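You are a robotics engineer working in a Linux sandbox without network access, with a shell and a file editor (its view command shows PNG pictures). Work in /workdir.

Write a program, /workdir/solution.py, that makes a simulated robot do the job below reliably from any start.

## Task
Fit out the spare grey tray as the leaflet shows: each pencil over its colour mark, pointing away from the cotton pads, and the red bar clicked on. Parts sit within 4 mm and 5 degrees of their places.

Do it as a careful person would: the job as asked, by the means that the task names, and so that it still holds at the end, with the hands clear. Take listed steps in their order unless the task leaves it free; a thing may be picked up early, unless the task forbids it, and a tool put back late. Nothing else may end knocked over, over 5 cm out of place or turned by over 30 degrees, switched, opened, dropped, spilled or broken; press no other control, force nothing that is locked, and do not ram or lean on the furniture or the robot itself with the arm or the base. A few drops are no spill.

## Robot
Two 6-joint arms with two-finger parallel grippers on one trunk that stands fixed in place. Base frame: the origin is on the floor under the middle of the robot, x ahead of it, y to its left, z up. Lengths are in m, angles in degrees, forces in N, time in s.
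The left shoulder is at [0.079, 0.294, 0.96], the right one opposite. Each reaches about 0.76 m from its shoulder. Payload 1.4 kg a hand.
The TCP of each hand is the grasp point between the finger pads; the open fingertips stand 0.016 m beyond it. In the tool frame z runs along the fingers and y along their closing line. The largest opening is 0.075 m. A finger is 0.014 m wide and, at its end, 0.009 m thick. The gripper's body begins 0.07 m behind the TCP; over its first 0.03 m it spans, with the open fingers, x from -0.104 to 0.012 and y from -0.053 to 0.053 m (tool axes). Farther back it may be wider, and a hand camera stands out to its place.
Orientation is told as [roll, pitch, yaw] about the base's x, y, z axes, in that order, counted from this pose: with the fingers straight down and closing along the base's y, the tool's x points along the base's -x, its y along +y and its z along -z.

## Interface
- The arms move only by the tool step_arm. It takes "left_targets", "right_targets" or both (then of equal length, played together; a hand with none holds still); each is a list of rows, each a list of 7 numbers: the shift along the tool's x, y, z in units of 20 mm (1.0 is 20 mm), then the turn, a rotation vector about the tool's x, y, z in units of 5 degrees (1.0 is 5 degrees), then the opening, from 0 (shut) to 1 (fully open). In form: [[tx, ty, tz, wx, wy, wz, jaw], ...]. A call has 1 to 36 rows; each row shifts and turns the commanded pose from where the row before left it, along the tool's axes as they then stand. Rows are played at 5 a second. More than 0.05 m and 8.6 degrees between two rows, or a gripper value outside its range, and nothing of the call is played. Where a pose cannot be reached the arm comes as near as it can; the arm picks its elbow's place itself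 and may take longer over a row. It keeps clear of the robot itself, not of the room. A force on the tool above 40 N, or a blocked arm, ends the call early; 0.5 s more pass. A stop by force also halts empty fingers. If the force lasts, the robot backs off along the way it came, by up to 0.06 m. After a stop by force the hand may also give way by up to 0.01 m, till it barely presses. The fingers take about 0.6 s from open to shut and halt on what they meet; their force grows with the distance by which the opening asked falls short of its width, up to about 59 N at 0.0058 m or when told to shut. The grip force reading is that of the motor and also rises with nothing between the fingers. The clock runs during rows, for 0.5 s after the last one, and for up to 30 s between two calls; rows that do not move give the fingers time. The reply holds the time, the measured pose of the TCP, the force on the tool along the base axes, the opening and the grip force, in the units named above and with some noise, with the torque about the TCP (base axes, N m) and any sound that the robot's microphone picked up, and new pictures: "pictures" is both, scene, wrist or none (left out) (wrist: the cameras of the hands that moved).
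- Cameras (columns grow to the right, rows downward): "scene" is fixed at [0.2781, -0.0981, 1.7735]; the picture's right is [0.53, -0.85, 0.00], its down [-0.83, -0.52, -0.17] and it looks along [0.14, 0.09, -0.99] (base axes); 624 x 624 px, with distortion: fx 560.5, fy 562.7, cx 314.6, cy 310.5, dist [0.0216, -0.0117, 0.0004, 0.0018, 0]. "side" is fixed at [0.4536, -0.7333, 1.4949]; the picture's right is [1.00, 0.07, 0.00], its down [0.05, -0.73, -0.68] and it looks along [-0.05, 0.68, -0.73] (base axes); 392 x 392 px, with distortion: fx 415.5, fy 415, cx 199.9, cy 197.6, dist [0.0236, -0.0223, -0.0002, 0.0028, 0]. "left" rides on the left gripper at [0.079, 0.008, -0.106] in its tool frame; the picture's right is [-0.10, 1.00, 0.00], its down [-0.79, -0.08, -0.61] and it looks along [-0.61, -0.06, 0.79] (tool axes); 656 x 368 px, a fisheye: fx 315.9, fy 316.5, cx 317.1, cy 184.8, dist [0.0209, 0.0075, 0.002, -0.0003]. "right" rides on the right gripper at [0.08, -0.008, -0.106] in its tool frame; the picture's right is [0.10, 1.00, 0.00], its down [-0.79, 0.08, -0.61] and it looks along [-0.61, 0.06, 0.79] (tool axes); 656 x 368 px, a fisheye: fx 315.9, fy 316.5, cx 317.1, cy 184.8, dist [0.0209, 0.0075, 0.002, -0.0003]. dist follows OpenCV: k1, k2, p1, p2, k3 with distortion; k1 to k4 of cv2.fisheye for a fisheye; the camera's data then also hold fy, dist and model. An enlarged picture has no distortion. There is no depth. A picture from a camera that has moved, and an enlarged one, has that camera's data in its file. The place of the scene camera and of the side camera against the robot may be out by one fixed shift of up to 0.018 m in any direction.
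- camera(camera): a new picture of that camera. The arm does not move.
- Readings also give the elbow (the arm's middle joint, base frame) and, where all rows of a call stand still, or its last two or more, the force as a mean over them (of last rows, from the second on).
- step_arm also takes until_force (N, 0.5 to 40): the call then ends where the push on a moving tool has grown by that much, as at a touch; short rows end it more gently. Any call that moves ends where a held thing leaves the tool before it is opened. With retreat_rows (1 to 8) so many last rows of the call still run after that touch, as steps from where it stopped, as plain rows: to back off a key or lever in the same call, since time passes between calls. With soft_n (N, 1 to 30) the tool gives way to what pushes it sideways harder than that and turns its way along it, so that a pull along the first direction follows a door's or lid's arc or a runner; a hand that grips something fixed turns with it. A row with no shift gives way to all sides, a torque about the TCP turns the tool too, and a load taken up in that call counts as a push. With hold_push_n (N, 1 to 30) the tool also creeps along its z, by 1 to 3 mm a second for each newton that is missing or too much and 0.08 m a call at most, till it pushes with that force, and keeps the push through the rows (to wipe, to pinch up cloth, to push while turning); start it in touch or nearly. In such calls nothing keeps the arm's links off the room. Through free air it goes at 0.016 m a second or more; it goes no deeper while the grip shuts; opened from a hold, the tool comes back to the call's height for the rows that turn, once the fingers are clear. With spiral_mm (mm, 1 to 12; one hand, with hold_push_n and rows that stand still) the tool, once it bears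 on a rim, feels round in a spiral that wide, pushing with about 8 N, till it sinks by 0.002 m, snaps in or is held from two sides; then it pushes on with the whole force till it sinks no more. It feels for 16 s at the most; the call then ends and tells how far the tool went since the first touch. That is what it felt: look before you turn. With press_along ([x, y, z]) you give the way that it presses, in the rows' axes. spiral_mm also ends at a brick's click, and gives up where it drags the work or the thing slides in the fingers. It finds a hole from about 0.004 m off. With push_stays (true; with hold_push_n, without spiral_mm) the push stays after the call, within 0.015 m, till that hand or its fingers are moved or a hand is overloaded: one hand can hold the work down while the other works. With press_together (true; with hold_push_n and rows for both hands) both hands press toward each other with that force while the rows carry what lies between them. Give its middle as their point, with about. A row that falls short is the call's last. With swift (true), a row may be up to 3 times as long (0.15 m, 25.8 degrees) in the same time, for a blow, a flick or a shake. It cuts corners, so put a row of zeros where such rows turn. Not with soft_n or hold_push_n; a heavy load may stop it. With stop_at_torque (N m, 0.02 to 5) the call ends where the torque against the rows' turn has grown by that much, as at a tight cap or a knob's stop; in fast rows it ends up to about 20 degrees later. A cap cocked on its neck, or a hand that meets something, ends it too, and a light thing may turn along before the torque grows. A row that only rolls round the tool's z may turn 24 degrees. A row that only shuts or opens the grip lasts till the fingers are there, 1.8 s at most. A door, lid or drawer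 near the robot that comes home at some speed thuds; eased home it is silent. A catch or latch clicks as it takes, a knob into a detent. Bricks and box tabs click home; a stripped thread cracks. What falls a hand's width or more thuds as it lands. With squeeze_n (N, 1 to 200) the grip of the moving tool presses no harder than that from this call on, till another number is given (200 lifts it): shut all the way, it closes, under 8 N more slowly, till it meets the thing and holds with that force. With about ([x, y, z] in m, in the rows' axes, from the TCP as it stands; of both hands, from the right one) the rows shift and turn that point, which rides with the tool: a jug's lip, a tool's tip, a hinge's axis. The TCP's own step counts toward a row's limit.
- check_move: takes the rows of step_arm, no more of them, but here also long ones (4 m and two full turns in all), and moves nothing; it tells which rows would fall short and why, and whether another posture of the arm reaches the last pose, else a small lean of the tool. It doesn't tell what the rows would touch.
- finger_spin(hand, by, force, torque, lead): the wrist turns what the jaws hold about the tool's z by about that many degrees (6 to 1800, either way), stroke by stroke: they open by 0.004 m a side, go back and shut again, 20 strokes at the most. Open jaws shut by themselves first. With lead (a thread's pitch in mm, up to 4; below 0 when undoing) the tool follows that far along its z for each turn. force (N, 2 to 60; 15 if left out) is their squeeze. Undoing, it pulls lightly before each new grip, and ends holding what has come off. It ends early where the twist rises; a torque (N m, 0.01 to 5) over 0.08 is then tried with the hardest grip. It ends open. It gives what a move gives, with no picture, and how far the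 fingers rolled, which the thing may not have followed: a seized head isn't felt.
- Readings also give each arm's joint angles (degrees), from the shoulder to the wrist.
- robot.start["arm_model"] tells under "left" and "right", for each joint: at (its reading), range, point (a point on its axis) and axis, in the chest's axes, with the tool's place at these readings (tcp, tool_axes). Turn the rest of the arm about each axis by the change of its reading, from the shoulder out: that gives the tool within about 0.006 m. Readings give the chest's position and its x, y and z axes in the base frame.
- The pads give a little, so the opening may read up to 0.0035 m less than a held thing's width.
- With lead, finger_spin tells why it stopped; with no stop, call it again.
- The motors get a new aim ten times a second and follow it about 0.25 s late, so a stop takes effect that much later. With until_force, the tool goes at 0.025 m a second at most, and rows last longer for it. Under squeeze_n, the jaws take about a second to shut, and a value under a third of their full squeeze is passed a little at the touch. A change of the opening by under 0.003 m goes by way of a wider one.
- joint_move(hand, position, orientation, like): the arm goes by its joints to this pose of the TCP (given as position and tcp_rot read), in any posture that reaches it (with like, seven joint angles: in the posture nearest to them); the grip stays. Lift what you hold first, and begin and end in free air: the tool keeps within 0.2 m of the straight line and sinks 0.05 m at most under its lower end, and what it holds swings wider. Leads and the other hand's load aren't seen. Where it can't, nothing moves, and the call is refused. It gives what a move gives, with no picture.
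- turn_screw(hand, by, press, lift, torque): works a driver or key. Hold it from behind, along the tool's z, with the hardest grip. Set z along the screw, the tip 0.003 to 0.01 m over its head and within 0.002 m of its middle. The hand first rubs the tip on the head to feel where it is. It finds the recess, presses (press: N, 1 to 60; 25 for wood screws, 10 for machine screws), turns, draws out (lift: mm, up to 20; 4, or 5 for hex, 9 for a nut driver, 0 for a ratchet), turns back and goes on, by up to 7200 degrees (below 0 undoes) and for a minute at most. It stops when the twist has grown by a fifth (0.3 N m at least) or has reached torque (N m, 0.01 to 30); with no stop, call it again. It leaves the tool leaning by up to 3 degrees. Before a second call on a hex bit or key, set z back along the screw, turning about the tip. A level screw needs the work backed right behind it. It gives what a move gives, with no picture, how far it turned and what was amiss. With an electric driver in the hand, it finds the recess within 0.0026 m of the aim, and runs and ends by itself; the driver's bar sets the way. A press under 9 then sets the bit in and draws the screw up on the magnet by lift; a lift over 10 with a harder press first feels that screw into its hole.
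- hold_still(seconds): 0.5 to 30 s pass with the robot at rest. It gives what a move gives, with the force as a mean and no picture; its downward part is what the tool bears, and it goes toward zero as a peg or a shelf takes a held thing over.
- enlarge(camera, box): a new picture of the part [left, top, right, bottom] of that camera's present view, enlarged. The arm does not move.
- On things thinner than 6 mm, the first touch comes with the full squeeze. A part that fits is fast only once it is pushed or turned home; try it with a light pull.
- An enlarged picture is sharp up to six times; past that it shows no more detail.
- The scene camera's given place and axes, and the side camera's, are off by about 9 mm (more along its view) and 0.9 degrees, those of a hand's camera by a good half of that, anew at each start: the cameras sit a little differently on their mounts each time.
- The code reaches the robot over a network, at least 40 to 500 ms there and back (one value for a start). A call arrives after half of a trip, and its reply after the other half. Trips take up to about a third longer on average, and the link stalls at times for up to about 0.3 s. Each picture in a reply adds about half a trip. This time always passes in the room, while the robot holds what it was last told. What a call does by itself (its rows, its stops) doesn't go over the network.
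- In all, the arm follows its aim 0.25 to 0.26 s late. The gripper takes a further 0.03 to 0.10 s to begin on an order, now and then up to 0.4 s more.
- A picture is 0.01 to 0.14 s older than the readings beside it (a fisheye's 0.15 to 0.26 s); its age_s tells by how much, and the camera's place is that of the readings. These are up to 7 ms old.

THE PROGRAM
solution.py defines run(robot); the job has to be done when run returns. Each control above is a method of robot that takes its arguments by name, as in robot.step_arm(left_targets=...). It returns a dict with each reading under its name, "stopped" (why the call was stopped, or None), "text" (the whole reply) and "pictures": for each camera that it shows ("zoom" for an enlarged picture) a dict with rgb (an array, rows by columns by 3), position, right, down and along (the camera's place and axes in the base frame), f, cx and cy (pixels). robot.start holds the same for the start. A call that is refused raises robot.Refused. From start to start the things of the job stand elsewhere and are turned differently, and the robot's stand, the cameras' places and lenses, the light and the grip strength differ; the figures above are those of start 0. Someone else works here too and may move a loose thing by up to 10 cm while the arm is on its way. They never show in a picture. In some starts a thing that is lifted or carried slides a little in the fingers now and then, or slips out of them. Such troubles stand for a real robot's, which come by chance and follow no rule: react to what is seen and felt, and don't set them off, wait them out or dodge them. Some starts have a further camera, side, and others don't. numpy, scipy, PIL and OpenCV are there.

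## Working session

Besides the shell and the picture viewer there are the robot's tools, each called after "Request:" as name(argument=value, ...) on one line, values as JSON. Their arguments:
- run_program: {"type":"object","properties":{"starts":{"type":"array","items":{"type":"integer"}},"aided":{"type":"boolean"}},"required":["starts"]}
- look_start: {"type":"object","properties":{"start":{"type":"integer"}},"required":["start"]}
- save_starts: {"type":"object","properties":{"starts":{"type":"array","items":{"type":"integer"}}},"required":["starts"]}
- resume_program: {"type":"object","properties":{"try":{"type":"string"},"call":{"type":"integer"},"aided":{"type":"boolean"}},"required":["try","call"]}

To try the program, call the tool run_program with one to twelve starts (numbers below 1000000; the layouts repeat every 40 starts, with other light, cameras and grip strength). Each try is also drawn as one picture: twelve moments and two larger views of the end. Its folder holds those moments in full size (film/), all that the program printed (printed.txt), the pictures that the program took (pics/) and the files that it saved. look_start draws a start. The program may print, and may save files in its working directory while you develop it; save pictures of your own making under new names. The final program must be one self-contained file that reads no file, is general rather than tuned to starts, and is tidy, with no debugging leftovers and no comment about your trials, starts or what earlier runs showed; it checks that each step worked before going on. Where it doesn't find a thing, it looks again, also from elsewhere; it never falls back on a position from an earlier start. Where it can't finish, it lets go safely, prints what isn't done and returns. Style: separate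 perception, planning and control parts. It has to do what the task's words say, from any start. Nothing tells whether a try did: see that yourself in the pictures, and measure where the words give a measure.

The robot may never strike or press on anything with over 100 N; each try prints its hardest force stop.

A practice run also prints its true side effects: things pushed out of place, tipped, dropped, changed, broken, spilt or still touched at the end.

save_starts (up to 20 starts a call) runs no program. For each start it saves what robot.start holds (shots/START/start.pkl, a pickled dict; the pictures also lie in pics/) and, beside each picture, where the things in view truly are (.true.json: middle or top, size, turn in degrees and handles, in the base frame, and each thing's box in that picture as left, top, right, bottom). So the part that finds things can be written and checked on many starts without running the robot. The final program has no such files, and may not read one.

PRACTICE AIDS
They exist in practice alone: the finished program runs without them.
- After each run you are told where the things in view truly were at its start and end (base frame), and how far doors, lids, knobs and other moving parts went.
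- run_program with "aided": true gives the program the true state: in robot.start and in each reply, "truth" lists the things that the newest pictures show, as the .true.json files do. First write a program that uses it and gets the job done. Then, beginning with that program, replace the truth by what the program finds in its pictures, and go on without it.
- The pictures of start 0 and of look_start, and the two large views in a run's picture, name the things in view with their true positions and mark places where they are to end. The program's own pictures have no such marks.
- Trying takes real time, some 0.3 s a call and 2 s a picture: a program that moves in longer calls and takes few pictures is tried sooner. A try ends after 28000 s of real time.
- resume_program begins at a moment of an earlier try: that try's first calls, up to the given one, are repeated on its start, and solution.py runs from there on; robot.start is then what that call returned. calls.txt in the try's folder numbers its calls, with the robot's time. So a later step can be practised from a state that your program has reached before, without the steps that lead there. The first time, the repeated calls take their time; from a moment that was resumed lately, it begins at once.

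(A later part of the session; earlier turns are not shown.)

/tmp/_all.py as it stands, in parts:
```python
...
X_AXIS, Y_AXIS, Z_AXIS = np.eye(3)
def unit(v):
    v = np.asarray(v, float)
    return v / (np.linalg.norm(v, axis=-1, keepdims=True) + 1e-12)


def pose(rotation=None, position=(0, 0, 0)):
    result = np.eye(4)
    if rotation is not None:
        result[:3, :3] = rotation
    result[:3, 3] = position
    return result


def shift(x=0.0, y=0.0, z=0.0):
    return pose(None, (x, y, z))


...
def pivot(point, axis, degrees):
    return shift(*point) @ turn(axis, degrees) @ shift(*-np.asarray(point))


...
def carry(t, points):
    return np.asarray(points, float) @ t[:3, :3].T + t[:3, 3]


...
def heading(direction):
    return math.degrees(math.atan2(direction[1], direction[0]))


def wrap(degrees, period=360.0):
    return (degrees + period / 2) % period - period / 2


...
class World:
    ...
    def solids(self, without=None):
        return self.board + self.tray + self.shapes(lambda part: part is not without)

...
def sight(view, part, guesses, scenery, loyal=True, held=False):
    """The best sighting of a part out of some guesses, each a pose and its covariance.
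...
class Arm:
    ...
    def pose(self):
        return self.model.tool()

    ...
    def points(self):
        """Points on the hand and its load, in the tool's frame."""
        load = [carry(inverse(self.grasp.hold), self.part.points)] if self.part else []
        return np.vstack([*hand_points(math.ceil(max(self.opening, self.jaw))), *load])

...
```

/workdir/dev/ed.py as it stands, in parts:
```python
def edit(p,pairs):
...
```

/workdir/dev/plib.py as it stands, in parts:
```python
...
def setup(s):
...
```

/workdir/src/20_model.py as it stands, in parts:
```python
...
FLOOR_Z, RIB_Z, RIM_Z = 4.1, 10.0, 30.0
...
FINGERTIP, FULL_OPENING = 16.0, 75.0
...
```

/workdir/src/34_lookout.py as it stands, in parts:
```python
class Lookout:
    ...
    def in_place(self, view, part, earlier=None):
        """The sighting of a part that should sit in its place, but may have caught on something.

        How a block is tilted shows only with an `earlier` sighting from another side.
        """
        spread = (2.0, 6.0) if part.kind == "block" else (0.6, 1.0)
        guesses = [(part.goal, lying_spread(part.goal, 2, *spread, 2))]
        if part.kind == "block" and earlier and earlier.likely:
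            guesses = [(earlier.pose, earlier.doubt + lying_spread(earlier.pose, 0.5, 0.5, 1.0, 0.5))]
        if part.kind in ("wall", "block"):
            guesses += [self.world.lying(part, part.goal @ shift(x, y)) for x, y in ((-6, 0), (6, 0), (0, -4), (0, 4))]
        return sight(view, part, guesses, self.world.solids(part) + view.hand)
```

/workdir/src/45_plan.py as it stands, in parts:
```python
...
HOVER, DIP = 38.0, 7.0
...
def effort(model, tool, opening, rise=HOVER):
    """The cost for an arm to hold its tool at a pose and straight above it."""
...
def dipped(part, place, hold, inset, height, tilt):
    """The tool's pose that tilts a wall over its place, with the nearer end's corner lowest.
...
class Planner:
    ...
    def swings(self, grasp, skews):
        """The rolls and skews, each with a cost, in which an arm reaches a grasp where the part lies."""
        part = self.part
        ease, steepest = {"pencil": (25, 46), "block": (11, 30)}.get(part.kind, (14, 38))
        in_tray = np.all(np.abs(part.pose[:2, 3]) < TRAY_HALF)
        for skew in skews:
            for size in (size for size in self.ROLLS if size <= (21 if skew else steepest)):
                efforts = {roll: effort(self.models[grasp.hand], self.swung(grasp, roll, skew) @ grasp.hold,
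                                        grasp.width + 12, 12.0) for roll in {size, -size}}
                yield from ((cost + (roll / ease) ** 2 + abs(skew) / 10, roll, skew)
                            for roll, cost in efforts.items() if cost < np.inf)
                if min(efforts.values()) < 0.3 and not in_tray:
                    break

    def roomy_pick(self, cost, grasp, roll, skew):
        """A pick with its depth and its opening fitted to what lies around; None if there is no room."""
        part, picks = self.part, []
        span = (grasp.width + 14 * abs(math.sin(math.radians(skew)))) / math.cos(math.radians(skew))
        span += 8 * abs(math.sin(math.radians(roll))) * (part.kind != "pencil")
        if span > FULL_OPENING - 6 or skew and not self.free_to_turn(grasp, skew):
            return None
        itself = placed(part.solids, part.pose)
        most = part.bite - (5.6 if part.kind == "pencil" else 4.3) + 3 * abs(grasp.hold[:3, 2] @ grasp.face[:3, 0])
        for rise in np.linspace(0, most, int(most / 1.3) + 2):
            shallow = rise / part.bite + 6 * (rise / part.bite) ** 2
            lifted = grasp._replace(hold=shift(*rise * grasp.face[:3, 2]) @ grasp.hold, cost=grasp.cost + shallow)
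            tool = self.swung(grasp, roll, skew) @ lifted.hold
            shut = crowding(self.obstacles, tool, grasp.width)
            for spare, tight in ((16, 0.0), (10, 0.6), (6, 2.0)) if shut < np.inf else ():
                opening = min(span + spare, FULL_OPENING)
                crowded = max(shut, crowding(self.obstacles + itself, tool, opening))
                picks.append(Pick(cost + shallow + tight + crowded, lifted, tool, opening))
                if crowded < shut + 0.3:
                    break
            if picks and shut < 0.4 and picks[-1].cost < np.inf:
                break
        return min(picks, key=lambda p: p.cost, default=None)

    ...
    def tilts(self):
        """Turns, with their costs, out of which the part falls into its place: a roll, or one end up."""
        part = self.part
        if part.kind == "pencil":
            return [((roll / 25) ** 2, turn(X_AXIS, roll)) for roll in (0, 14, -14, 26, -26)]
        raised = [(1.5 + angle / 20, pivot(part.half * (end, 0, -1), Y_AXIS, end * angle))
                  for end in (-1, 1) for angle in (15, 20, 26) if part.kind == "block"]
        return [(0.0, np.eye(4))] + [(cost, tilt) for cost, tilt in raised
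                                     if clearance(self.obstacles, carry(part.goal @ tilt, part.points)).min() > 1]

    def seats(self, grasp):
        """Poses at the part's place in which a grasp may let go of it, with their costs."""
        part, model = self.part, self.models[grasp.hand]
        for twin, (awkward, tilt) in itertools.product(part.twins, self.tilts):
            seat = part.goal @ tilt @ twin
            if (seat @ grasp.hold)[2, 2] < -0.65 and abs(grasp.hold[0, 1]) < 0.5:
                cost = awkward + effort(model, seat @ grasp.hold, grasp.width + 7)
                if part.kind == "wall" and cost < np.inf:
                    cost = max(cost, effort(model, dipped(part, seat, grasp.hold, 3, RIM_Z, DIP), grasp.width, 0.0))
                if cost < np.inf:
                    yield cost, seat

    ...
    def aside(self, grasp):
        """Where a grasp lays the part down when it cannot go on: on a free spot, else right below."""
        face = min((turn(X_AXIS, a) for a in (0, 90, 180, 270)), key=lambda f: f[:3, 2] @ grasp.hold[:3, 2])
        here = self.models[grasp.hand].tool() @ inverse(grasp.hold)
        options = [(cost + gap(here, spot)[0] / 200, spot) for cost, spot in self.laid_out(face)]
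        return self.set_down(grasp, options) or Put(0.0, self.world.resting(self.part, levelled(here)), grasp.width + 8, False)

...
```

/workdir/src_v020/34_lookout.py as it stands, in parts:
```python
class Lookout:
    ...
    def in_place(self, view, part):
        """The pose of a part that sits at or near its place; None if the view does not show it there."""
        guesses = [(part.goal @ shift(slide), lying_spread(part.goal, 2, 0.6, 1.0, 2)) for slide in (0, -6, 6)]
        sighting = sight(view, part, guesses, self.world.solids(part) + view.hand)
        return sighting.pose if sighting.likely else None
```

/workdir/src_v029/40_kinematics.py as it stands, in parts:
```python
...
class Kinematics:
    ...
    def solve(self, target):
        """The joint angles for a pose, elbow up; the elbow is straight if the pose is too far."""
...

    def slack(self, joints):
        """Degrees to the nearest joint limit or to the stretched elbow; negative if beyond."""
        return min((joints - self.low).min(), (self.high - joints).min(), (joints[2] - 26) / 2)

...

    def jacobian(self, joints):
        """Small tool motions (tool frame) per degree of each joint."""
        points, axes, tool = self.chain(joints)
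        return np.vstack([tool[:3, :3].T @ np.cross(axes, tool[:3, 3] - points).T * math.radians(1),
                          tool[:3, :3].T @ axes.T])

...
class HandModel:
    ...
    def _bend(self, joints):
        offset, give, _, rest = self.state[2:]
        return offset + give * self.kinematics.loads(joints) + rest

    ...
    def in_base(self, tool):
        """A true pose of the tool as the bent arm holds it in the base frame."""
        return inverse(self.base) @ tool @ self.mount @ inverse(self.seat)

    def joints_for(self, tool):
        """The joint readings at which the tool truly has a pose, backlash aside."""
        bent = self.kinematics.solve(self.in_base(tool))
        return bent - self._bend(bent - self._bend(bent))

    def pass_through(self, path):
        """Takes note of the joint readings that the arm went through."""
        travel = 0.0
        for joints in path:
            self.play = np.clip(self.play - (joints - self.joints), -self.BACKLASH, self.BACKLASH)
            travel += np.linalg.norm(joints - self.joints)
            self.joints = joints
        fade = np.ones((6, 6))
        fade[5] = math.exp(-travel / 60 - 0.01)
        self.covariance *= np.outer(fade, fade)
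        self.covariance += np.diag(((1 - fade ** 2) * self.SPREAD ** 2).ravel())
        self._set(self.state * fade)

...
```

```bash
cd /workdir; cat src/21_parts.py; sed -n 1,60p src/20_model.py; cat dev/dbg.py dev/sum.sh dev/ed.py
```

```text
class Part:
    """A thing to fit: its shape, its place in the tray, and where it is believed to be.

    `rolls` are the turns about its long axis in which it can lie, `twins` the turns that leave it
    looking the same, and `bite` how far below its top the fingertips take it. It is `seated` while
    notches or slots hold it true. It has no `pose` while it is held or lost. `tried` lists its picks.
    It is `fitted` once it has been seen in its place, or else `left` as near to it as it can be brought.
    """

    TOLERANCE = np.array([3.3, 4.5])

    def __init__(self, name, kind, material, solids, goal, rolls, twins, bite):
        self.name, self.kind, self.material, self.solids = name, kind, material, solids
        self.goal, self.rolls, self.twins, self.bite = goal, rolls, twins, bite
        self.points = wire(solids, 4.0)
        self.half = np.abs(self.points).max(0)
        self.pose, self.tried = None, []
        self.seated = self.fitted = self.left = False

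    def lies(self):
        """The ways in which it can lie along a given line."""
        ends = (0, 180) if self.kind == "pencil" else (0,)
        return [turn(Z_AXIS, end) @ turn(X_AXIS, roll) for end in ends for roll in self.rolls]

    def upright(self, t):
        """The same pose, named so that the part's z points as far up as it can."""
        if self.kind == "pencil":
            return t @ turn(X_AXIS, math.degrees(math.atan2(-t[2, 1], t[2, 2])))
        return max((t @ twin for twin in self.twins), key=lambda p: round(p[2, 2], 3))

    def sits(self, t, leniency=1.0):
        """Tells whether a pose is near enough to the part's place, below which it cannot truly be."""
        if t is None:
            return False
        t = shift(z=max(self.goal[2, 3] - t[2, 3], 0)) @ self.upright(t)
        return any(np.all(gap(self.goal, t @ twin) < leniency * self.TOLERANCE) for twin in self.twins)

    def homed(self, t):
        """The guess, if it is worth one, that a wall seen at about a pose has dropped into its slots."""
        offset = inverse(self.goal) @ t
        near = np.hypot(*offset[:2, 3]) < 25 and abs(offset[0, 0]) > 0.95
        return [(self.goal, lying_spread(self.goal, 1.5, 0.6, 1.0, 1.0))] if near and self.kind == "wall" else []

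    def seen_at(self, t):
        """Takes note of the pose that the part shows in at its place, or that it does not (None)."""
        self.fitted = self.sits(t)
        self.seated = self.fitted and self.kind != "block"
        self.pose = self.pose if t is None else self.upright(t)
        if self.seated:
            self.pose = self.goal @ shift(carry(inverse(self.goal), t[:3, 3])[0] * (self.kind == "pencil"))


def parts_in_order():
    """The parts in the order of the leaflet's steps."""
    reversible = [np.eye(4), turn(Z_AXIS, 180)]
    even = reversible + [turn(X_AXIS, 180), turn(Y_AXIS, 180)]
    any_roll = (0, 90, -90, 180)
    parts = [Part("divider", "wall", "divider", block((132.6, 3, 26), "divider"),
                  shift(0, DIVIDER_Y, FLOOR_Z + 13), (0, 90), even, 13.0)]
    parts += [Part(name + " pencil rest", "wall", "rest", rest_solids(), shift(0, y, FLOOR_Z + 8.8),
                   any_roll, reversible, 14.5) for name, y in zip(("first", "second"), REST_Y)]
    parts += [Part(colour + " pencil", "pencil", colour, pencil_solids(colour),
                   shift(mark_x(colour), PENCIL_Y, 19.7) @ turn(Z_AXIS, -90), (0,), [np.eye(4)], 7.3)
              for colour in reversed(COLOURS)]
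    parts.append(Part("cotton pads", "block", "pads", pads_solids(),
                      shift(27.5, 97, FLOOR_Z + 12.2) @ turn(Z_AXIS, 90), (0, 90), even, 14.0))
    parts += [Part(name, "block", name, block((55.6, 23.6, 14.8), name), shift(-35, y, FLOOR_Z + 7.2),
                   (0, 90), even, 6.5) for name, y in (("green eraser", 76.5), ("pink eraser", 120.5))]
    parts.append(Part("red bar", "bar", "bar", bar_solids(), shift(0, BAR_Y, 33.1), any_roll, reversible, 8.0))
    return parts


class World:
    """The board with all that is known to lie on it or beside it."""

    def __init__(self):
        self.board, self.tray, self.parts = board_solids(), tray_solids(), parts_in_order()

    def shapes(self, wanted):
        """The solids of the wanted ones among the parts that lie at a known place."""
        return [s for p in self.parts if p.pose is not None and wanted(p) for s in placed(p.solids, p.pose)]

    def solids(self, without=None):
        return self.board + self.tray + self.shapes(lambda part: part is not without)

    def obstacles(self, without=None):
        """What a hand has to keep clear of. The fingertips may just touch the ground."""
        return [s.at(shift(z=-2.5)) if s.material in GROUNDS else s for s in self.solids(without) + surroundings()]

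    def resting(self, part, level):
        """The pose in which a part, let down from a level pose, comes to lie on what is under it."""
        along, across = level[:3, 0], np.cross(Z_AXIS, level[:3, 0])
        width = np.abs(across @ level[:3, :3]) @ part.half
        u, v = (a.ravel() for a in np.meshgrid(np.linspace(-1, 1, 61) * (part.half[0] - 0.7),
                                               np.array([-1, 0, 1]) * max(width - 1.2, 0.3)))
        offsets = u[:, None] * along + v[:, None] * across
        over = turn(along, 180)
        belly = height_at(placed(part.solids, over @ pose(level[:3, :3])), carry(over, offsets))
        solids, points = self.solids(part), level[:3, 3] + offsets
        leeway = (-0.7, 0.7) if part.kind == "pencil" else (-2, -1, 0, 1, 2)
        ground = np.min([height_at(solids, points + side * across) for side in leeway], 0)
        needed = (np.maximum(ground, TABLE_Z) + belly).clip(-100)
        answer = linprog([1, 1, 1, 0.3 * width, 0.3 * width], -np.column_stack([np.ones_like(u), u, -u, v, -v]),
                         -needed, bounds=[(None, None)] + [(0, 0.5)] * 4).x
        pitch, roll = np.arctan([answer[1] - answer[2], answer[3] - answer[4]])
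        rotation = rotation_of(along * roll * (width > 10) - across * pitch)
        return pose(rotation @ level[:3, :3], [*level[:2, 3], answer[0]])

    def lying(self, part, level):
        """Where a part lies near a level pose, and how unsure that is (in the part's frame)."""
        guess = self.resting(part, level)
        covariance = lying_spread(guess, 4, 0.9, 1.3, 3)
        for x, y in ((5, 0), (-5, 0), (0, 4), (0, -4)):
            other = self.resting(part, shift(*(x * level[:3, 0] + y * np.cross(Z_AXIS, level[:3, 0]))) @ level)
            other[:2, 3] = guess[:2, 3]
            step = step_of(inverse(guess) @ other)
            covariance += np.outer(step, step) / 4
        return guess, covariance


def lying_spread(t, level, height, tilt, yaw):
    """The covariance, in its own frame, of a part that lies at pose `t`."""
    axes = np.kron(np.eye(2), t[:3, :3].T)
    return axes @ np.diag(np.array([level, level, height, tilt, tilt, yaw]) ** 2) @ axes.T


def height_at(solids, points):
    """The height of the topmost solid over each point; minus infinity where there is none."""
    eye = np.r_[points[:, :2].mean(0), 1e6]
    rays = unit(points * [1, 1, 0] - eye)
    return eye[2] + cast(solids, eye, rays)[1] * rays[:, 2]
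# ======================================================================
# Models: the board, the tray, the parts and the hand
#
# The board's frame has its origin on the board under the tray's middle, x across the tray
# (from the red mark to the pink one), y along it (from the marks to the pads) and z up.
# A part's frame has its origin in the part's middle, x along it and z up as it is to sit.
# ======================================================================

UNKNOWN = "unknown"
COLOURS = ("red", "orange", "yellow", "green", "turquoise", "blue", "purple", "pink")
TONES = {name: np.log(np.array(rgb) + 8.0) for name, rgb in {
    "wood": (165, 140, 95), "table": (163, 157, 136), "backdrop": (150, 140, 115),
    "floor": (101, 91, 74), "wall": (100, 93, 79), "rim": (127, 122, 109), "rail": (130, 100, 65),
    "red": (188, 54, 49), "orange": (230, 114, 38), "yellow": (235, 197, 40),
    "green": (78, 161, 59), "turquoise": (49, 163, 145), "blue": (54, 79, 157),
    "purple": (124, 66, 128), "pink": (240, 145, 160), "cedar": (228, 165, 110),
    "divider": (212, 202, 172), "rest": (54, 51, 44), "bar": (172, 60, 47),
    "pads": (220, 210, 181), "pink eraser": (220, 129, 112), "green eraser": (120, 165, 111),
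    "band": (205, 155, 80), "finger": (65, 61, 52)}.items()}
SIDE_SHADE, SHEEN = 0.5, math.log(240)
GROUNDS = ("wood", "table", "floor")
CREASED = ("rail", "wall", "divider", "pads", "pink eraser", "green eraser")

BOARD_HEIGHT = 748.0
BOARD_X, BOARD_Y, TABLE_Z = (-85, 255), (-305, 375), -8.0
WORK_X, WORK_Y = (-115, 340), (-410, 480)
FLOOR_Z, RIB_Z, RIM_Z = 4.1, 10.0, 30.0
TRAY_HALF = (67.0, 151.0)
PITCH = 15.5
DIVIDER_Y, REST_Y, BAR_Y, PENCIL_Y = 38.5, (-5.0, -105.0), -55.0, -58.0
RACK_X, RACK_Y, RACK_Z = -48.0 + 38.0 * np.arange(8), 275.0, 18.8
DIVIDER_STAND = (175.0, 120.0)
PENCIL_RADIUS, PAINT = 3.55, (-87.5, 69.0)
FINGERTIP, FULL_OPENING = 16.0, 75.0


def rod(axis, span, centre, radii, material, sides=12, sharp=True):
    angles = np.arange(sides) * 2 * np.pi / sides
    return Solid([np.insert(np.array(centre) + r * np.array([math.cos(a), math.sin(a)]), axis, s)
                  for a in angles for s, r in zip(span, radii)], material, sharp)


def notched(span, notches, depth, heights, width, material):
    """A rail along x with V notches in its top."""
    low, high = heights
    solids = [box(span, width, (low, high - depth), material)]
    for a, b in zip([None] + list(notches), list(notches) + [None]):
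        left = [(span[0], high - depth), (span[0], high)] if a is None else [(a, high - depth), (a + depth, high)]
        right = [(span[1], high - depth), (span[1], high)] if b is None else [(b, high - depth), (b - depth, high)]
        solids.append(prism(left + right, 1, width, material))
    return solids


def mark_x(colour):
    return (COLOURS.index(colour) - 3.5) * PITCH


def board_solids():
    solids = [box(BOARD_X, BOARD_Y, (TABLE_Z, 0), "wood"),
              box((-105, 345), (-400, 600), (-40, TABLE_Z), "table", False)]
import pickle,time,traceback
np.set_printoptions(precision=1,suppress=True,linewidth=170)
T0=time.time(); REC=[]; SIGHTS=[]; STATE={'n':0,'t':0,'truth':None,'origin':None,'sight':None,'tag':''}
def pr(*a): print('[%d %.0f]'%(STATE['n'],STATE['t']),*a,file=open('out.txt','a'))
def f1(v): return '('+' '.join('%.1f'%x for x in v)+')'
class Spy:
    def __init__(s,r):
        s.r=r; s.start=r.start; s.Refused=r.Refused; REC.append(('start',{},s.strip(r.start)))
        for t in s.things(r.start):
            if t['name']=='tray divider': STATE['origin']=np.array(t['centre'])*1000-[175,120,13]
    @staticmethod
    def things(x):
        t=x.get('truth') or []
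        return t.get('things',[]) if isinstance(t,dict) else t
    @staticmethod
    def strip(x):
        x=dict(x); x['pictures']={k:{a:b for a,b in v.items() if a!='rgb'} for k,v in x.get('pictures',{}).items()}; return x
    def __getattr__(s,n):
        def f(**k):
            x=getattr(s.r,n)(**k); STATE['n']+=1; STATE['t']=x.get('time_s',STATE['t']); REC.append((n,k,s.strip(x)))
            if x.get('pictures'):
                STATE['truth']=s.things(x)
                for t in STATE['truth']:
                    if t['name']=='spare grey tray': STATE['origin']=np.r_[np.array(t['centre'][:2])*1000,748]
            if x.get('stopped'): pr('STOPPED',x['stopped'])
            extra=[q for q in x if not q.startswith(('left_','right_','chest')) and q not in('stopped','text','time_s','pictures','truth','taken') and 'times;' not in q and 'joints allow' not in q]
            if extra: pr('EXTRA',[(q,x[q]) for q in extra])
            if 'hold_push_n' in k: pr('TEXT',x['text'].replace('\n',' | ')[:900])
            return x
        return f
NAMES={'red':'carmine','orange':'tangerine','yellow':'lemon','green':'leaf','turquoise':'turquoise','blue':'cobalt','purple':'plum','pink':'blush','divider':'divider','rest':'rest','pads':'cotton','green eraser':'green block','pink eraser':'pink block','bar':'clip bar'}
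def true_off(part,P):
    if STATE['origin'] is None: return ''
    c=[(np.array(t['centre'])*1000-STATE['origin']-P[:3,3],t) for t in STATE['truth'] or [] if NAMES[part.material] in t['name'] and 'centre' in t]
    if not c: return ''
    e,t=min(c,key=lambda q:np.linalg.norm(q[0]))
    return 'TRUE-est '+f1(e)+' tilt %d h%d'%(t['tilt'],round(1000*(t['foot_top_z'][1]-t['foot_top_z'][0])))
def overlay(view,fits,name):
    im=np.clip((view.rgb/255.)**.75*255,0,255).astype(np.uint8); im=cv2.resize(im,None,fx=1.5,fy=1.5,interpolation=cv2.INTER_CUBIC)
    for f,P,c in fits:
        k=0
        for o in getattr(f,'outlines',[]):
            m=f.matched[k:k+len(o.points)];k+=len(o.points)
            for p,ok in zip(view.project(carry(P,o.points)),m):
                q=((p+.5)*1.5-.5)*16; cv2.circle(im,(int(q[0]),int(q[1])),16,c if ok else (255,0,255),-1,cv2.LINE_AA,4)
    cv2.putText(im,name,(5,18),0,.6,(255,255,255),1); cv2.imwrite('o%03d.jpg'%STATE['n'],im[...,::-1],[1,85])
def wrapm(cls,name,after=None,before=None):
    f=getattr(cls,name); static=isinstance(cls.__dict__[name],staticmethod)
    def g(*a,**k):
        b=before(*a,**k) if before else None
        r=f(*a,**k)
        if after: after(r,b,*a,**k)
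        return r
    setattr(cls,name,staticmethod(g) if static else g)
def err(a,b): return np.r_[(a-b)[:3,3],np.degrees(vector_of(a@inverse(b)))]
def gdesc(g):
    h=g.hold; tip=carry(h,(0,0,16)); return '%s tip%s z%s w%.1f'%(g.hand[0],f1(tip),f1(h[:3,2]*10),g.width)
_sight=sight
def sight(view,part,guesses,*a,**k):
    s=_sight(view,part,guesses,*a,**k); STATE.setdefault('sights',[]).append((s,guesses[0][0])); return s
_Fit=Fit
class Fit(_Fit):
    def __init__(s,*a,**k): _Fit.__init__(s,*a,**k); STATE['fit']=s
_Sighting=Sighting
class Sighting(_Sighting):
    def __init__(s,*a,**k): _Sighting.__init__(s,*a,**k); s.fit=STATE['fit']; s.count=s.fit.count
_Fix=CameraFix
class CameraFix(_Fix):
    def __init__(s,*a,**k): _Fix.__init__(s,*a,**k); s.fit=STATE['fit']; STATE.setdefault('fixes',[]).append(s)
def snap(L,v,tag,part,**more):
    w=L.world
    SIGHTS.append(dict(tag=tag,n=v.n,pose=v.pose,tool=v.tool,opening=v.opening,hand=v.side,part=w.parts.index(part),parts=[(p.pose,p.seated,p.fitted) for p in w.parts],**more)); STATE['sights']=[]
def b_look(L,arm,*a): STATE['fixes']=[]; return arm.pose
def a_look(v,b,L,arm,*a,**k):
    fix=v.fix=max(STATE['fixes'],key=lambda f:f.share); v.n=STATE['n']; v.tool=arm.pose; v.opening=arm.opening; v.side=arm.hand
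    pr(' look',arm.hand[0],'%.2f'%fix.share,fix.count,('' if v.fixed else 'UNFIXED')+(' MULTI' if len(STATE['fixes'])>1 else ''),f1((arm.pose-b)[:3,3]),'open %.1f'%arm.opening)
    overlay(v,[(fix.fit,np.eye(4),(0,255,255))],'look')
def a_sight(tag,getpart):
    def f(r,b,L,v,*a,**k):
        part=getpart(*a); ok=r is not None and r is not False and getattr(r,'likely',True)
        if not STATE['sights']: return pr(' ',tag,part.name,'nothing FAILED')
        s,g=STATE['sights'][-1] if ok else STATE['sights'][0]
        pr(' ',tag,part.name,'sh %.2f n %d g %.2f'%(s.share,s.count,s.mean_gain),'d',f1(step_of(inverse(g)@s.pose)),('' if s.likely else 'UNSURE') if ok else 'FAILED','WIDE' if len(STATE['sights'])>1 else '',true_off(part,s.pose))
        overlay(v,[(v.fix.fit,np.eye(4),(0,255,255)),(s.fit,s.fit.pose,(0,255,0))],tag+' '+part.name)
    return f
wrapm(Lookout,'look',a_look,b_look)
wrapm(Lookout,'track',a_sight('track',lambda p:p),lambda L,v,p:snap(L,v,'track',p))
wrapm(Lookout,'in_hand',a_sight('in_hand',lambda A:A.part),lambda L,v,A:snap(L,v,'in_hand',A.part,hold=A.grasp.hold))
wrapm(Lookout,'offered',a_sight('offered',lambda A,w:A.part),lambda L,v,A,w:snap(L,v,'offered',A.part,hold=A.grasp.hold,where=w,gopen=A.opening))
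wrapm(Lookout,'in_place',a_sight('in_place',lambda p,*a:p),lambda L,v,p,*a:snap(L,v,'in_place',p))
wrapm(Lookout,'locate',lambda r,b,L,s,parts:[pr('  located',p.name,None if p.pose is None else f1(step_of(p.pose)),p.seated) for p in parts if not p.seated or len(parts)<5])
wrapm(Lookout,'survey',lambda r,b,L,c:pr('survey',c,r is not None and f1(step_of(L.board))))
wrapm(Planner,'plan',lambda r,b,*a:pr('  plan',*(('%.1f'%r.cost,gdesc(r.grasp),'open %.0f'%r.opening,'swing '+f1(step_of(inverse(a[0].part.pose)@r.tool@inverse(r.grasp.hold))[3:])) if r else [None])))
wrapm(Arm,'creep',lambda r,b,A,*t:pr('   creep',f1(err(A.pose,t[-1])),'F',f1(A.reply[A.hand+'_wrist_force'])))
wrapm(Arm,'press',lambda r,b,A,f:pr('   press',f,f1(err(A.pose,b)),f1(step_of(A.part_pose)),repr(A.heard)),lambda A,f:A.pose)
wrapm(Arm,'set_jaw',lambda r,b,A,o,**k:o<75 and pr('   jaw %.1f -> %.1f'%(o,A.opening),A.reply[A.hand+'_grip_force'],f1((A.pose-b)[:3,3])),lambda A,o,**k:A.pose)
wrapm(Fitter,'fit',None,lambda J,p:pr('=====',p.name,'r%.0f'%(time.time()-T0)))
wrapm(Fitter,'lower',None,lambda A,t:pr('  lower',f1(step_of(inverse(A.part.goal)@t))))
wrapm(Fitter,'hand_over',None,lambda J,A,m:pr('  HANDOVER',f1(step_of(m.place)),gdesc(m.grasp)))
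wrapm(Fitter,'nest',None,lambda J,A,t:pr('  nest',f1(step_of(inverse(A.part.goal)@t))))
wrapm(Part,'seen_at',lambda r,b,p,t:pr('  SEEN',p.name,p.fitted,t is not None and f1(step_of(inverse(p.goal)@p.upright(t))),t is not None and true_off(p,p.goal).replace('-est','')))
wrapm(Fitter,'free_hands',None,lambda J:pr('  free_hands'))
wrapm(Scout,'review',None,lambda J:pr('===== review'))
wrapm(Scout,'calibrate',lambda r,b,J,h:pr('mount',f1(step_of(inverse(J.crew.models[h].lens)@J.crew.models[h].mount)),'off',f1(J.crew.models[h].state[2])))
_print=print
_run=run
def run(robot):
    globals()['print']=lambda *a,**k:_print(*a,**k) if k else pr('PRINT',*a)
    try: _run(Spy(robot))
    except Exception: pr('CRASH',traceback.format_exc())
    pr('END r%.0f'%(time.time()-T0)); pickle.dump(REC,open('rec.pkl','wb')); pickle.dump(SIGHTS,open('sights.pkl','wb'))
wrapm(Scout,'study',lambda r,b,S,p:pr('  STUDY',p.name,r,p.pose is not None and f1(step_of(p.pose)),p.pose is not None and true_off(p,p.pose)))
wrapm(Scout,'search',None,lambda S,p:pr('  SEARCH',p.name))
#!/bin/bash
# sum.sh run : short report per start
for d in runs/$1_start*; do echo "## $d $(grep -c . $d/out.txt) $(tail -1 $d/out.txt)"; grep -E "PRINT|CRASH|STOPPED|HANDOVER|SLIDE|ERR|EXTRA|Error" $d/out.txt | cut -c1-${2:-130} | head -${3:-14}; done
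def edit(p,pairs):
    p='/workdir/'+p; s=open(p).read()
    for a,b in pairs:
        if isinstance(a,tuple):
            i=s.index(a[0]); j=s.index(a[1],i) if a[1] else len(s); s=s[:i]+b+s[j:]
        else:
            assert s.count(a)==1,(p,a,s.count(a)); s=s.replace(a,b)
    open(p,'w').write(s)
```

```bash
cd /workdir; cp -r src src_bak_ctx12; cat > /tmp/e1.py <<'EOF'
exec(open('dev/ed.py').read())
edit('src/40_kinematics.py',[
(('    def slack(self, joints):','    def jacobian('),'''    @staticmethod
    def _wrist_limit(joints):
        """The wrist bends the less far, the straighter the elbow is."""
        return 67.5 + 0.22 * joints[2]

    def slack(self, joints):
        """Degrees to the nearest joint limit or to the stretched elbow; negative if beyond."""
        return min((joints - self.low).min(), (self.high - joints).min(), (joints[2] - 26) / 2,
                   (self._wrist_limit(joints) - joints[3]) * 1.5)

    def within_limits(self, joints):
        joints = np.clip(joints, self.low + 0.5, self.high - 0.5)
        joints[2] = max(joints[2], 24)
        joints[3] = min(joints[3], self._wrist_limit(joints) + 1)
        return joints

'''),
(('    def joints_for(self, tool):','    def pass_through('),'''    def joints_for(self, tool):
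        """The joint readings at which the tool truly has a pose, backlash aside.

        Where the arm is too short for that, the tool leans outward as far as it must.
        """
        target, ways = self.in_base(tool), []
        sideways = unit(np.cross(target[:3, 3] - self.kinematics.points[0], Z_AXIS))
        for lean in range(30):
            bent = self.kinematics.solve(pivot(target[:3, 3], sideways, lean) @ target)
            ways.append(bent - self._bend(bent - self._bend(bent)))
            if self.kinematics.slack(ways[-1]) > -0.5:
                return ways[-1]
        return ways[0]

''')])
edit('src/34_lookout.py',[('''        return sight(view, part, guesses, self.world.solids(part) + view.hand)''','''        sighting = sight(view, part, guesses, self.world.solids(part) + view.hand)
        ray = (sighting.pose - view.pose)[:3, 3]
        sighting.pose = shift(*ray * max(part.goal[2, 3] - sighting.pose[2, 3], 0) / ray[2]) @ sighting.pose
        return sighting''')])
edit('src/45_plan.py',[
('''        for skew in skews:
            for size in''','''        spare = np.abs(grasp.face[:3, 0]) @ part.half - abs(grasp.face[:3, 0] @ carry(grasp.hold, (0, 0, FINGERTIP)))
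        for skew in (skew for skew in skews if grasp.width / 2 * abs(math.tan(math.radians(skew))) < spare - 5 or not skew):
            for size in'''),
('''        for rise in np.linspace(0, most, int(most / 1.3) + 2):
            shallow = rise / part.bite + 6''','''        if part.kind != "pencil":
            most += min(0.0, 1.5 - grasp.width / 2 * abs(math.tan(math.radians(roll))))
        for rise in np.linspace(0, most, int(most / 1.3) + 2) if most > 0 else [most]:
            shallow = abs(rise) / part.bite + 6'''),
('''        return [(0.0, np.eye(4))] + [(cost, tilt) for cost, tilt in raised
''','''        raised = [(cost, shift(-0.7 * tilt[0, 3]) @ tilt) for cost, tilt in raised]
        return [(0.0, np.eye(4))] + [(cost, tilt) for cost, tilt in raised
'''),
('''                    cost = max(cost, effort(model, dipped(part, seat, grasp.hold, 3, RIM_Z, DIP), grasp.width, 0.0))
''','''                    cost = max(cost, effort(model, dipped(part, seat, grasp.hold, 3, RIM_Z, DIP), grasp.width, 0.0))
                    cost += (max(carry(twin @ grasp.hold, (0, 0, FINGERTIP))[2] - part.half[2] + 9, 0) / 2) ** 2
''')])
EOF
python /tmp/e1.py; python dev/build.py dbg; cat dev/t25.py dev/plib.py; sed -n 60,165p src/20_model.py
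```

```text
2607 lines
exec(open('/workdir/dev/plib.py').read())
for s in map(int,sys.argv[1:]):
    W,M,O=setup(s); out=[]; T0=time.time()
    for p in W.parts:
        txt=''
        for leg in range(3):
            P=Planner(W,M,p); k=P.plan()
            if k is None: txt+='NOPLAN'; break
            o=P.onward(k.grasp); sw=step_of(inverse(k.grasp.face)@inverse(p.pose)@k.tool@inverse(k.grasp.hold)@k.grasp.face)
            txt+="%.0f"%k.cost+"r%.0f"%sw[3]*bool(abs(sw[3])>15 and p.kind!="pencil")+"k%.0f"%sw[5]*bool(abs(sw[5])>5)
            if isinstance(o,Handover): txt+='H'; o=P.onward(o.grasp)
            if o.final:
                d=step_of(inverse(p.goal)@o.place); lift=(o.place-p.goal)[2,3]
                lift=carry(o.place,p.points)[:,2].min()-carry(p.goal,p.points)[:,2].min(); pit=np.degrees(np.arcsin(o.place[2,0])); txt+='^%.0f'%lift*bool(lift>.3 and p.kind!='pencil')+'p%.0f'%pit*bool(abs(pit)>1)
                break
            txt+='S'; p.pose=o.place
        p.pose=p.goal; out.append(p.name[:2]+txt)
    print(s,O[:2].round(),' '.join(out),'%.0fs'%(time.time()-T0),flush=True)
exec(open('/workdir/dev/lib.py').read())
def desc(W,p,g):
    h=g.hold; tip=carry(h,(0,0,16)); sg=1 if h[0,0]>0 else -1
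    return '%s off%+d lean%+d'%(g.hand[0],tip[0]*sg,-np.degrees(np.arcsin(h[0,2]))*sg)
def setup(s):
    d,T=start(s); O=np.r_[tray_xy(T),748]; W=World(); M={}
    for h in('left','right'):
        K=Kinematics(d,h); M[h]=HandModel(K,shift(79,8,-106),K.solve(tool_reading(d,h))); M[h].begin(shift(*O))
    rests=[t for t in T if tname(t)=='rest']
    for p in W.parts:
        if p.kind=='pencil': p.pose=shift(RACK_X[RACK.index(p.material)],RACK_Y,RACK_Z)@turn(Z_AXIS,90 if p.material in('turquoise','orange') else -90); continue
        t=rests.pop() if p.material=='rest' else [t for t in T if tname(t)==p.material][0]
        p.pose=W.resting(p,tpose(t,O)@turn(X_AXIS,90 if t['tilt']>60 else 0))
    return W,M,O
              box((-105, 345), (-400, 600), (-40, TABLE_Z), "table", False)]
    for s in (-1, 1):
        for t in (-1, 1):
            solids.append(box((s * 71, s * 77), (t * 135, t * 161), (0, 7), "rail"))
            solids.append(box((s * 51, s * 77), (t * 155, t * 161), (0, 7), "rail"))
        for y, half, top in ((-10, 3.4, 5.5), (55, 3.4, 5.5), (DIVIDER_STAND[1], 1.9, 8.2)):
            solids.append(box((145, 205), (y + s * half, y + s * (half + 4)), (0, top), "rail"))
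    for y in (RACK_Y - 45, RACK_Y + 45):
        solids += notched((-65, 235), RACK_X, 7, (0, 20.8), (y - 4, y + 4), "rail")
    return solids


def tray_solids():
    wx, wy = TRAY_HALF
    solids = [box((-wx, wx), (-wy, wy), (0, FLOOR_Z), "floor", False)]
    for colour in COLOURS:
        x = (mark_x(colour) - 4, mark_x(colour) + 4)
        solids.append(box(x, (-146, -122), (FLOOR_Z, FLOOR_Z + 0.1), colour))
        solids.append(box(x, (-wy, -wy + 0.3), (5, 27), colour))
    for s in (-1, 1):
        solids.append(box((s * wx, s * (wx + 2.1)), (-149, 149), (0, 28.5), "wall"))
        solids.append(box((-65, 65), (s * wy, s * (wy + 2)), (0, 28.5), "wall"))
        solids.append(rod(1, (-149, 149), (s * 68.65, 28.9), (1.3, 1.3), "rim"))
        solids.append(rod(0, (-65, 65), (s * 152.6, 28.9), (1.3, 1.3), "rim"))
        for t in (-1, 1):
            solids.append(box((s * 65, s * 70.3), (t * 149, t * 154.3), (0, 30.3), UNKNOWN, False))
            solids.append(box((s * 69, s * 73), (BAR_Y + t * 7.7, BAR_Y + t * 10.7), (16, 30), UNKNOWN, False))
        for y, half, top in ((DIVIDER_Y, 5, 28), (REST_Y[0], 6.4, 20), (REST_Y[1], 6.4, 20)):
            solids.append(box((s * 62, s * wx), (y - half, y + half), (0, top), UNKNOWN, False))
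    ribs = [((x - 1.5, x + 1.5), (52, 142)) for x in (-2.5, 1.9, 53.1)]
    ribs += [((-60, -10), (y - 1.5, y + 1.5)) for y in (61, 91.7, 105.3, 135.7)]
    return solids + [box(x, y, (0, RIB_Z), "wall", False) for x, y in ribs]


def surroundings():
    """What the hand must keep clear of besides: the table top and the leaning leaflet."""
    return [box((-400, 700), (-700, 900), (-60, TABLE_Z), "table", False),
            prism([(345, TABLE_Z), (520, 327), (600, 327), (600, TABLE_Z)], 1, (-450, 420), UNKNOWN, False)]


def chest_solids():
    """The plate that carries the arms, in the base frame."""
    return [box((-200, 160), (-430, 430), (845, 919), UNKNOWN, False)]


def block(size, material):
    return [box(*((-s / 2, s / 2) for s in size), material)]


def pads_solids():
    return block((95.2, 43.2, 24.4), "pads") + block((2.5, 44, 25), "band")


def pencil_solids(colour):
    r = PENCIL_RADIUS
    return [rod(0, PAINT, (0, 0), (r, r), colour, 16),
            rod(0, (PAINT[1], 81), (0, 0), (r, 1.6), "cedar", 8),
            rod(0, (81, 87.3), (0, 0), (1.6, 0.3), colour, 8)]


def rest_solids():
    return notched((-66.3, 66.3), [mark_x(c) for c in COLOURS], 6.9, (-8.8, 8.8), (-3, 3), "rest")


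def bar_solids():
    solids = [box((-73.5, 73.5), (-7, 7), (-3.1, -0.6), "bar"),
              box((-24, 24), (-4, 4), (-0.6, 11.4), "bar"),
              box((-58.7, 58.7), (-5, 5), (-9.3, -3.1), "bar")]
    return solids + [prism([(s * 73.5, -3.1), (s * 70.6, -3.1), (s * 70.6, -9.5), (s * 72.5, -11.4),
                            (s * 73.5, -11.4)], 1, (-7, 7), "bar") for s in (-1, 1)]


def finger_solids(opening, material="finger"):
    """The two fingers in the tool's frame."""
    sections = [(FINGERTIP, 6.5, -6.5, 0.1, 2.95, 2.95), (-11.1, 6.4, -28.5, 0.78, 7.9, 4.0),
                (-50.0, 7.0, -65.7, 4.2, 24.0, 10.0)]
    return [Solid([(x, side * (opening / 2 + y), z) for z, front, back, inner, outer, rear in pair
                   for x, y in ((front, inner), (back, inner), (front, outer), (back, rear))], material)
            for side in (-1, 1) for pair in (sections[:2], sections[1:])]


def hand_solids(opening):
    """The room that a hand takes up, in the tool's frame: its fingers, in steps from the tips, and all the rest."""
    fingers = [box((back, 7), (side * opening / 2, side * (opening / 2 + thickness)), z, UNKNOWN)
               for z, back, thickness in (((2.5, FINGERTIP), -7, 9), ((-14, 2.5), -30.5, 9.5),
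                                          ((-35, -14), -51, 18), ((-70, -35), -88, 25)) for side in (-1, 1)]
    body = [box((-104, 12), (-53, 53), (-100, -70), UNKNOWN), box((-85, 0), (-40, 40), (-250, -100), UNKNOWN),
            box((0, 70), (-14, 14), (-130, -104), UNKNOWN), box((64, 96), (-24, 24), (-126, -92), UNKNOWN)]
    return fingers, body


@functools.lru_cache(maxsize=None)
def hand_points(opening):
    """Points on the fingers and on the rest of a hand, for an opening in whole millimetres."""
    fingers, body = hand_solids(opening)
    return np.vstack([wire(fingers[:2], 3.5), wire(fingers[2:4], 5), wire(fingers[4:], 11)]), wire(body, 18)


def hand_mask(opening):
    """What of the hand may hide things from its camera, with a margin."""
    solids = [box((-104, 16), (-opening / 2 - 30, opening / 2 + 30), (-75, -49), UNKNOWN, False),
              box((-104, 16), (-56, 56), (-130, -62), UNKNOWN, False)]
    for finger in finger_solids(opening):
        grown = finger.corners[:, None] + 0.8 * np.array(list(itertools.product((-1, 1), repeat=3)))
        solids.append(Solid(grown.reshape(-1, 3), UNKNOWN, False))
    return solids
```

```bash
cd /workdir; (python dev/t25.py $(seq 0 14) > /tmp/pa.txt 2>&1 &) ; timeout 560 python dev/t25.py $(seq 15 29) > /tmp/pb.txt 2>&1; sleep 15; cat /tmp/pa.txt /tmp/pb.txt; ls shots/8/pics shots/25/pics
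```

```text
0 [356. -95.] di1 fi2 se0 pi4 pu2 bl2 tu3 gr2 ye2 or2 re4 co0 gr1 pi3 re3 47s
1 [406. -45.] di2 fi4 se4 pi4 pu2 bl3 tu2 gr2 ye2 or2 re4 co1 gr1 pi1 re4 36s
2 [256. -95.] di5 fi6 se20H pi3 pu2 bl2 tu4 gr3 ye5 or5 re5 co0 gr7^2p-26 pi7^2p-26 re3 56s
3 [306.  55.] di1 fi4 se8S1 pi3 pu2 bl2 tu2 gr2 ye2 or2 re3 co1 gr4 pi5 re6r21k-30 47s
4 [306.  55.] di1 fi1 se1 pi3 pu2 bl2 tu2 gr2 ye2 or2 re3 co1 gr4 pi2 re1 28s
5 [356. -95.] di1 fi0 se21H pi4 pu2 bl2 tu3 gr2 ye2 or2 re4 co0 gr1 pi1 re1 60s
6 [306. -95.] di2 fi0 se7S1 pi3 pu2 bl2 tu3 gr2 ye2 or2 re3 co0 gr1 pi1 re4r21 29s
7 [ 256. -145.] di5 fi3 se9S3 pi3 pu2 bl3 tu3 gr3 ye5 or6 re5 co8k15 gr7^2p-26 pi7^2p-26 re4 53s
8 [256.   5.] di4 fi3 se7 pi3 pu2 bl2 tu2 gr2 ye4 or4 re5 co19r-21k-30p-26 gr9^2p-26 pi14S7^2p26 re2 63s
9 [356.   5.] di0 fi2 se5 pi3 pu2 bl2 tu2 gr2 ye2 or2 re3 co1 gr5p20 pi3 re0 53s
10 [406. -45.] di2 fi1 se1 pi4 pu2 bl3 tu2 gr2 ye2 or2 re4 co1 gr1 pi1 re11r38 45s
11 [406.  55.] di1 fi1 se11r-30 pi3 pu2 bl3 tu2 gr2 ye2 or2 re3 co3p26 gr3p15 pi4p20 re2r21 35s
15 [406. -95.] di2 fi0 se7 pi4 pu3 bl3 tu3 gr3 ye2 or2 re5 co0 gr2 pi1 re1 39s
16 [406.   5.] di1 fi9r-30 se2 pi3 pu2 bl3 tu2 gr2 ye2 or2 re3 co2 gr1 pi2 re1 45s
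17 [306. -95.] di2 fi0 se1 pi3 pu2 bl2 tu3 gr2 ye2 or2 re3 co0 gr1 pi1 re1 29s
18 [356. -45.] di1 fi2 se8r-21 pi3 pu2 bl2 tu2 gr2 ye2 or2 re3 co1 gr1 pi1 re0 41s
19 [306. -95.] di2 fi3 se1 pi3 pu2 bl2 tu3 gr2 ye2 or2 re3 co0 gr1 pi1 re0 35s
20 [356. -95.] di1 fi3 se3 pi4 pu2 bl2 tu3 gr2 ye2 or2 re4 co0 gr2 pi1 re0 32s
21 [306. -45.] di2 fi20H se7k-15 pi3 pu2 bl2 tu2 gr2 ye2 or2 re3 co0 gr1 pi1 re6r-30 61s
22 [306.  55.] di1 fi3 se4 pi3 pu2 bl2 tu2 gr2 ye2 or2 re3 co3 gr4 pi5 re0 29s
23 [406. -45.] di2 fi1 se10r21 pi4 pu2 bl3 tu2 gr2 ye2 or2 re4 co1 gr1 pi7r-21 re2 36s
24 [406. -45.] di2 fi1 se5 pi4 pu2 bl3 tu2 gr2 ye2 or2 re4 co1 gr1 pi4 re0 33s
25 [406. -95.] di2 fi14r38 seNOPLAN pi4 pu3 bl3 tu3 gr3 ye2 or2 re5 co0 gr2 pi1 re1 74s
26 [406. -95.] di2 fi23r21k15S1 se13r-30 pi4 pu3 bl3 tu3 gr3 ye2 or2 re5 co0 gr2 pi1 re1 88s
shots/25/pics:
000_left.json
000_left.png
000_left.true.json
000_right.json
000_right.png
000_right.true.json
000_scene.json
000_scene.png
000_scene.true.json
000_side.json
000_side.png
000_side.true.json

shots/8/pics:
000_left.json
000_left.png
000_left.true.json
000_right.json
000_right.png
000_right.true.json
000_scene.json
000_scene.png
000_scene.true.json
000_side.json
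000_side.png
000_side.true.json
```

View /workdir/shots/25/pics/000_scene.png

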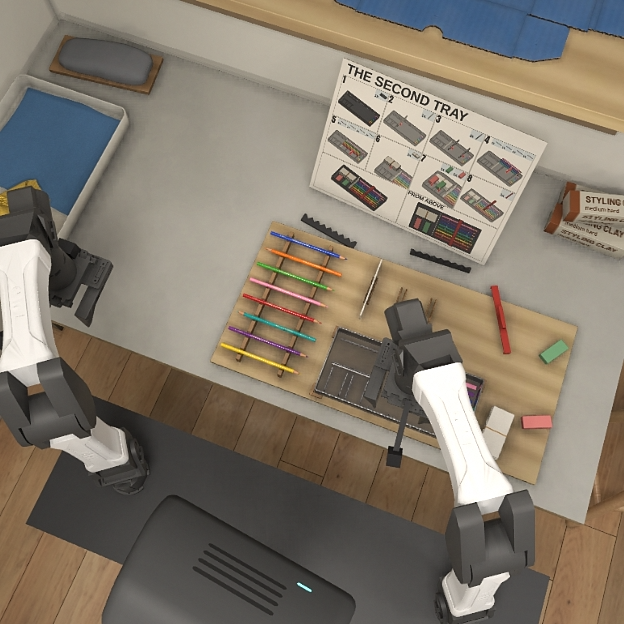

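View /workdir/shots/8/pics/000_scene.png

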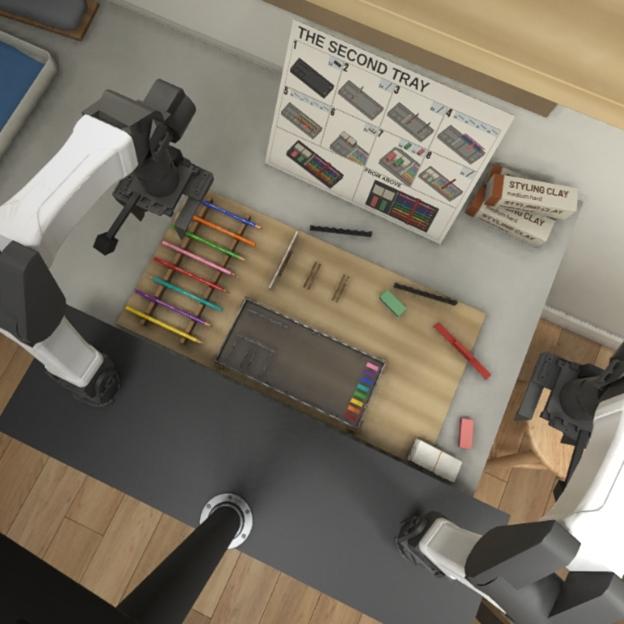

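```bash
cd /workdir; sleep 45; tail -3 /tmp/pa.txt; cat > dev/t50.py <<'EOF'
exec(open('/workdir/dev/plib.py').read())
for s in range(30):
    W,M,O=setup(s)
    print(s,'%d,%d'%tuple(O[:2]),' '.join('%s(%d,%d,%d%s)'%(p.name[:2],*(p.pose[:2,3]),wrap(heading(p.pose[:3,0]),180),'' if p.pose[2,2]>.7 else 'f') for p in W.parts if p.kind!='pencil' and p.name!='divider'))
EOF
python dev/t50.py
```

```text
10 [406. -45.] di2 fi1 se1 pi4 pu2 bl3 tu2 gr2 ye2 or2 re4 co1 gr1 pi1 re11r38 45s
11 [406.  55.] di1 fi1 se11r-30 pi3 pu2 bl3 tu2 gr2 ye2 or2 re3 co3p26 gr3p15 pi4p20 re2r21 35s
12 [356. -45.] di1 fi0 se7r21 pi3 pu2 bl2 tu2 gr2 ye2 or2 re3 co0 gr1 pi19r21k30p-26 re0 47s
0 356,-95 fi(229,-28,5) se(203,-247,-84) co(-57,-313,47) gr(96,-293,29) pi(220,-78,38) re(247,22,5)
1 406,-45 fi(199,18,-14) se(176,87,8) co(-13,-348,-20) gr(90,-349,-82) pi(76,-274,19) re(251,-152,-45)
2 256,-95 fi(240,-163,-27) se(274,81,77f) co(182,-280,9) gr(34,-195,-43) pi(19,-353,-72) re(169,-36,-8)
3 306,55 fi(175,-10,0) se(276,54,-27) co(170,-184,53) gr(134,-359,-70) pi(11,-323,-40) re(251,-75,-9)
4 306,55 fi(295,112,-79) se(153,-161,14) co(47,-316,-7) gr(156,-294,-50) pi(244,45,-82) re(263,-97,-81)
5 356,-95 fi(181,-41,4) se(307,187,-47f) co(-55,-260,51) gr(95,-313,-8) pi(109,-221,-68) re(235,-115,31)
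6 306,-95 fi(153,-60,0) se(280,274,56) co(198,-137,-12) gr(81,-211,-49) pi(168,-278,-77) re(-96,-308,80)
7 256,-145 fi(99,-230,48) se(239,-29,12) co(-58,-279,73) gr(102,-361,9) pi(195,-197,-81) re(186,-140,-3)
8 256,5 fi(236,-173,-82) se(290,41,-71) co(-61,-313,88) gr(190,-120,68) pi(12,-352,16) re(160,-285,69)
9 356,5 fi(194,70,1) se(292,180,-75) co(16,-214,-12) gr(-90,-249,-38) pi(157,-164,0) re(141,-263,80)
10 406,-45 fi(181,-218,59) se(168,-123,-15) co(-60,-243,35) gr(11,-371,-6) pi(95,-344,19) re(288,7,-79)
11 406,55 fi(153,91,9) se(290,81,86) co(-53,-301,-73) gr(159,-190,-67) pi(90,-297,-88) re(210,-159,-90)
12 356,-45 fi(123,-39,-78) se(271,25,3) co(203,-202,75) gr(188,-87,74) pi(267,-69,-65) re(127,-220,-88)
13 306,-95 fi(-112,37,-87) se(293,79,84) co(155,-244,-27) gr(218,-74,-50) pi(120,-142,-33) re(261,-135,8)
14 256,-45 fi(150,-107,73) se(194,78,-10) co(43,-344,-37) gr(49,-261,6) pi(32,-197,76) re(285,-108,89f)
15 406,-95 fi(113,-21,68) se(280,26,15) co(-48,-215,41) gr(206,-105,-69) pi(116,-355,86) re(186,-210,2)
16 406,5 fi(277,242,81) se(199,-199,-49) co(-60,-327,69) gr(28,-318,-41) pi(-52,-215,-78) re(123,6,-68)
17 306,-95 fi(85,-224,-6) se(136,-86,89) co(-21,-343,67) gr(185,-146,-81) pi(60,-321,-61) re(263,-92,90)
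18 356,-45 fi(211,-30,4) se(268,58,33) co(-45,-200,11) gr(187,-78,-14) pi(183,-359,-80) re(200,-213,46)
19 306,-95 fi(175,-10,0) se(200,-209,68) co(199,-342,-9) gr(172,-72,-45) pi(-39,-350,80) re(168,28,-4)
20 356,-95 fi(265,-59,-6) se(237,32,18) co(116,-323,84) gr(232,-167,-56) pi(5,-235,54) re(173,-90,0)
21 306,-45 fi(282,230,77f) se(274,50,-13) co(-25,-240,-86) gr(-29,-355,15) pi(141,-351,-9) re(270,-45,50)
22 306,55 fi(223,-102,-7) se(242,36,1) co(-50,-200,0) gr(128,-159,-71) pi(35,-369,19) re(89,-275,-6)
23 406,-45 fi(-104,65,85) se(279,66,8) co(4,-328,25) gr(171,-217,86) pi(220,-72,-76) re(220,-164,2)
24 406,-45 fi(175,-164,-4) se(219,38,-2) co(-62,-319,-9) gr(143,-64,77) pi(234,-128,3) re(77,-321,15)
25 406,-95 fi(293,4,-89) se(276,252,73f) co(-20,-203,-5) gr(181,-270,-35) pi(30,-274,-67) re(211,-151,26)
26 406,-95 fi(263,139,88) se(290,10,-90) co(-50,-295,67) gr(182,-245,10) pi(157,-172,20) re(173,-90,0)
27 406,55 fi(300,138,-49) se(175,55,0) co(-42,-300,-1) gr(145,-250,-35) pi(47,-317,-77) re(160,-47,-26)
28 406,55 fi(51,-241,61) se(239,55,0) co(169,-200,37) gr(130,-322,70) pi(-32,-331,71) re(163,-105,20)
29 406,-45 fi(246,-154,89) se(301,105,-70) co(-62,-270,-11) gr(219,32,55) pi(129,-258,-87) re(135,-111,-76)
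```

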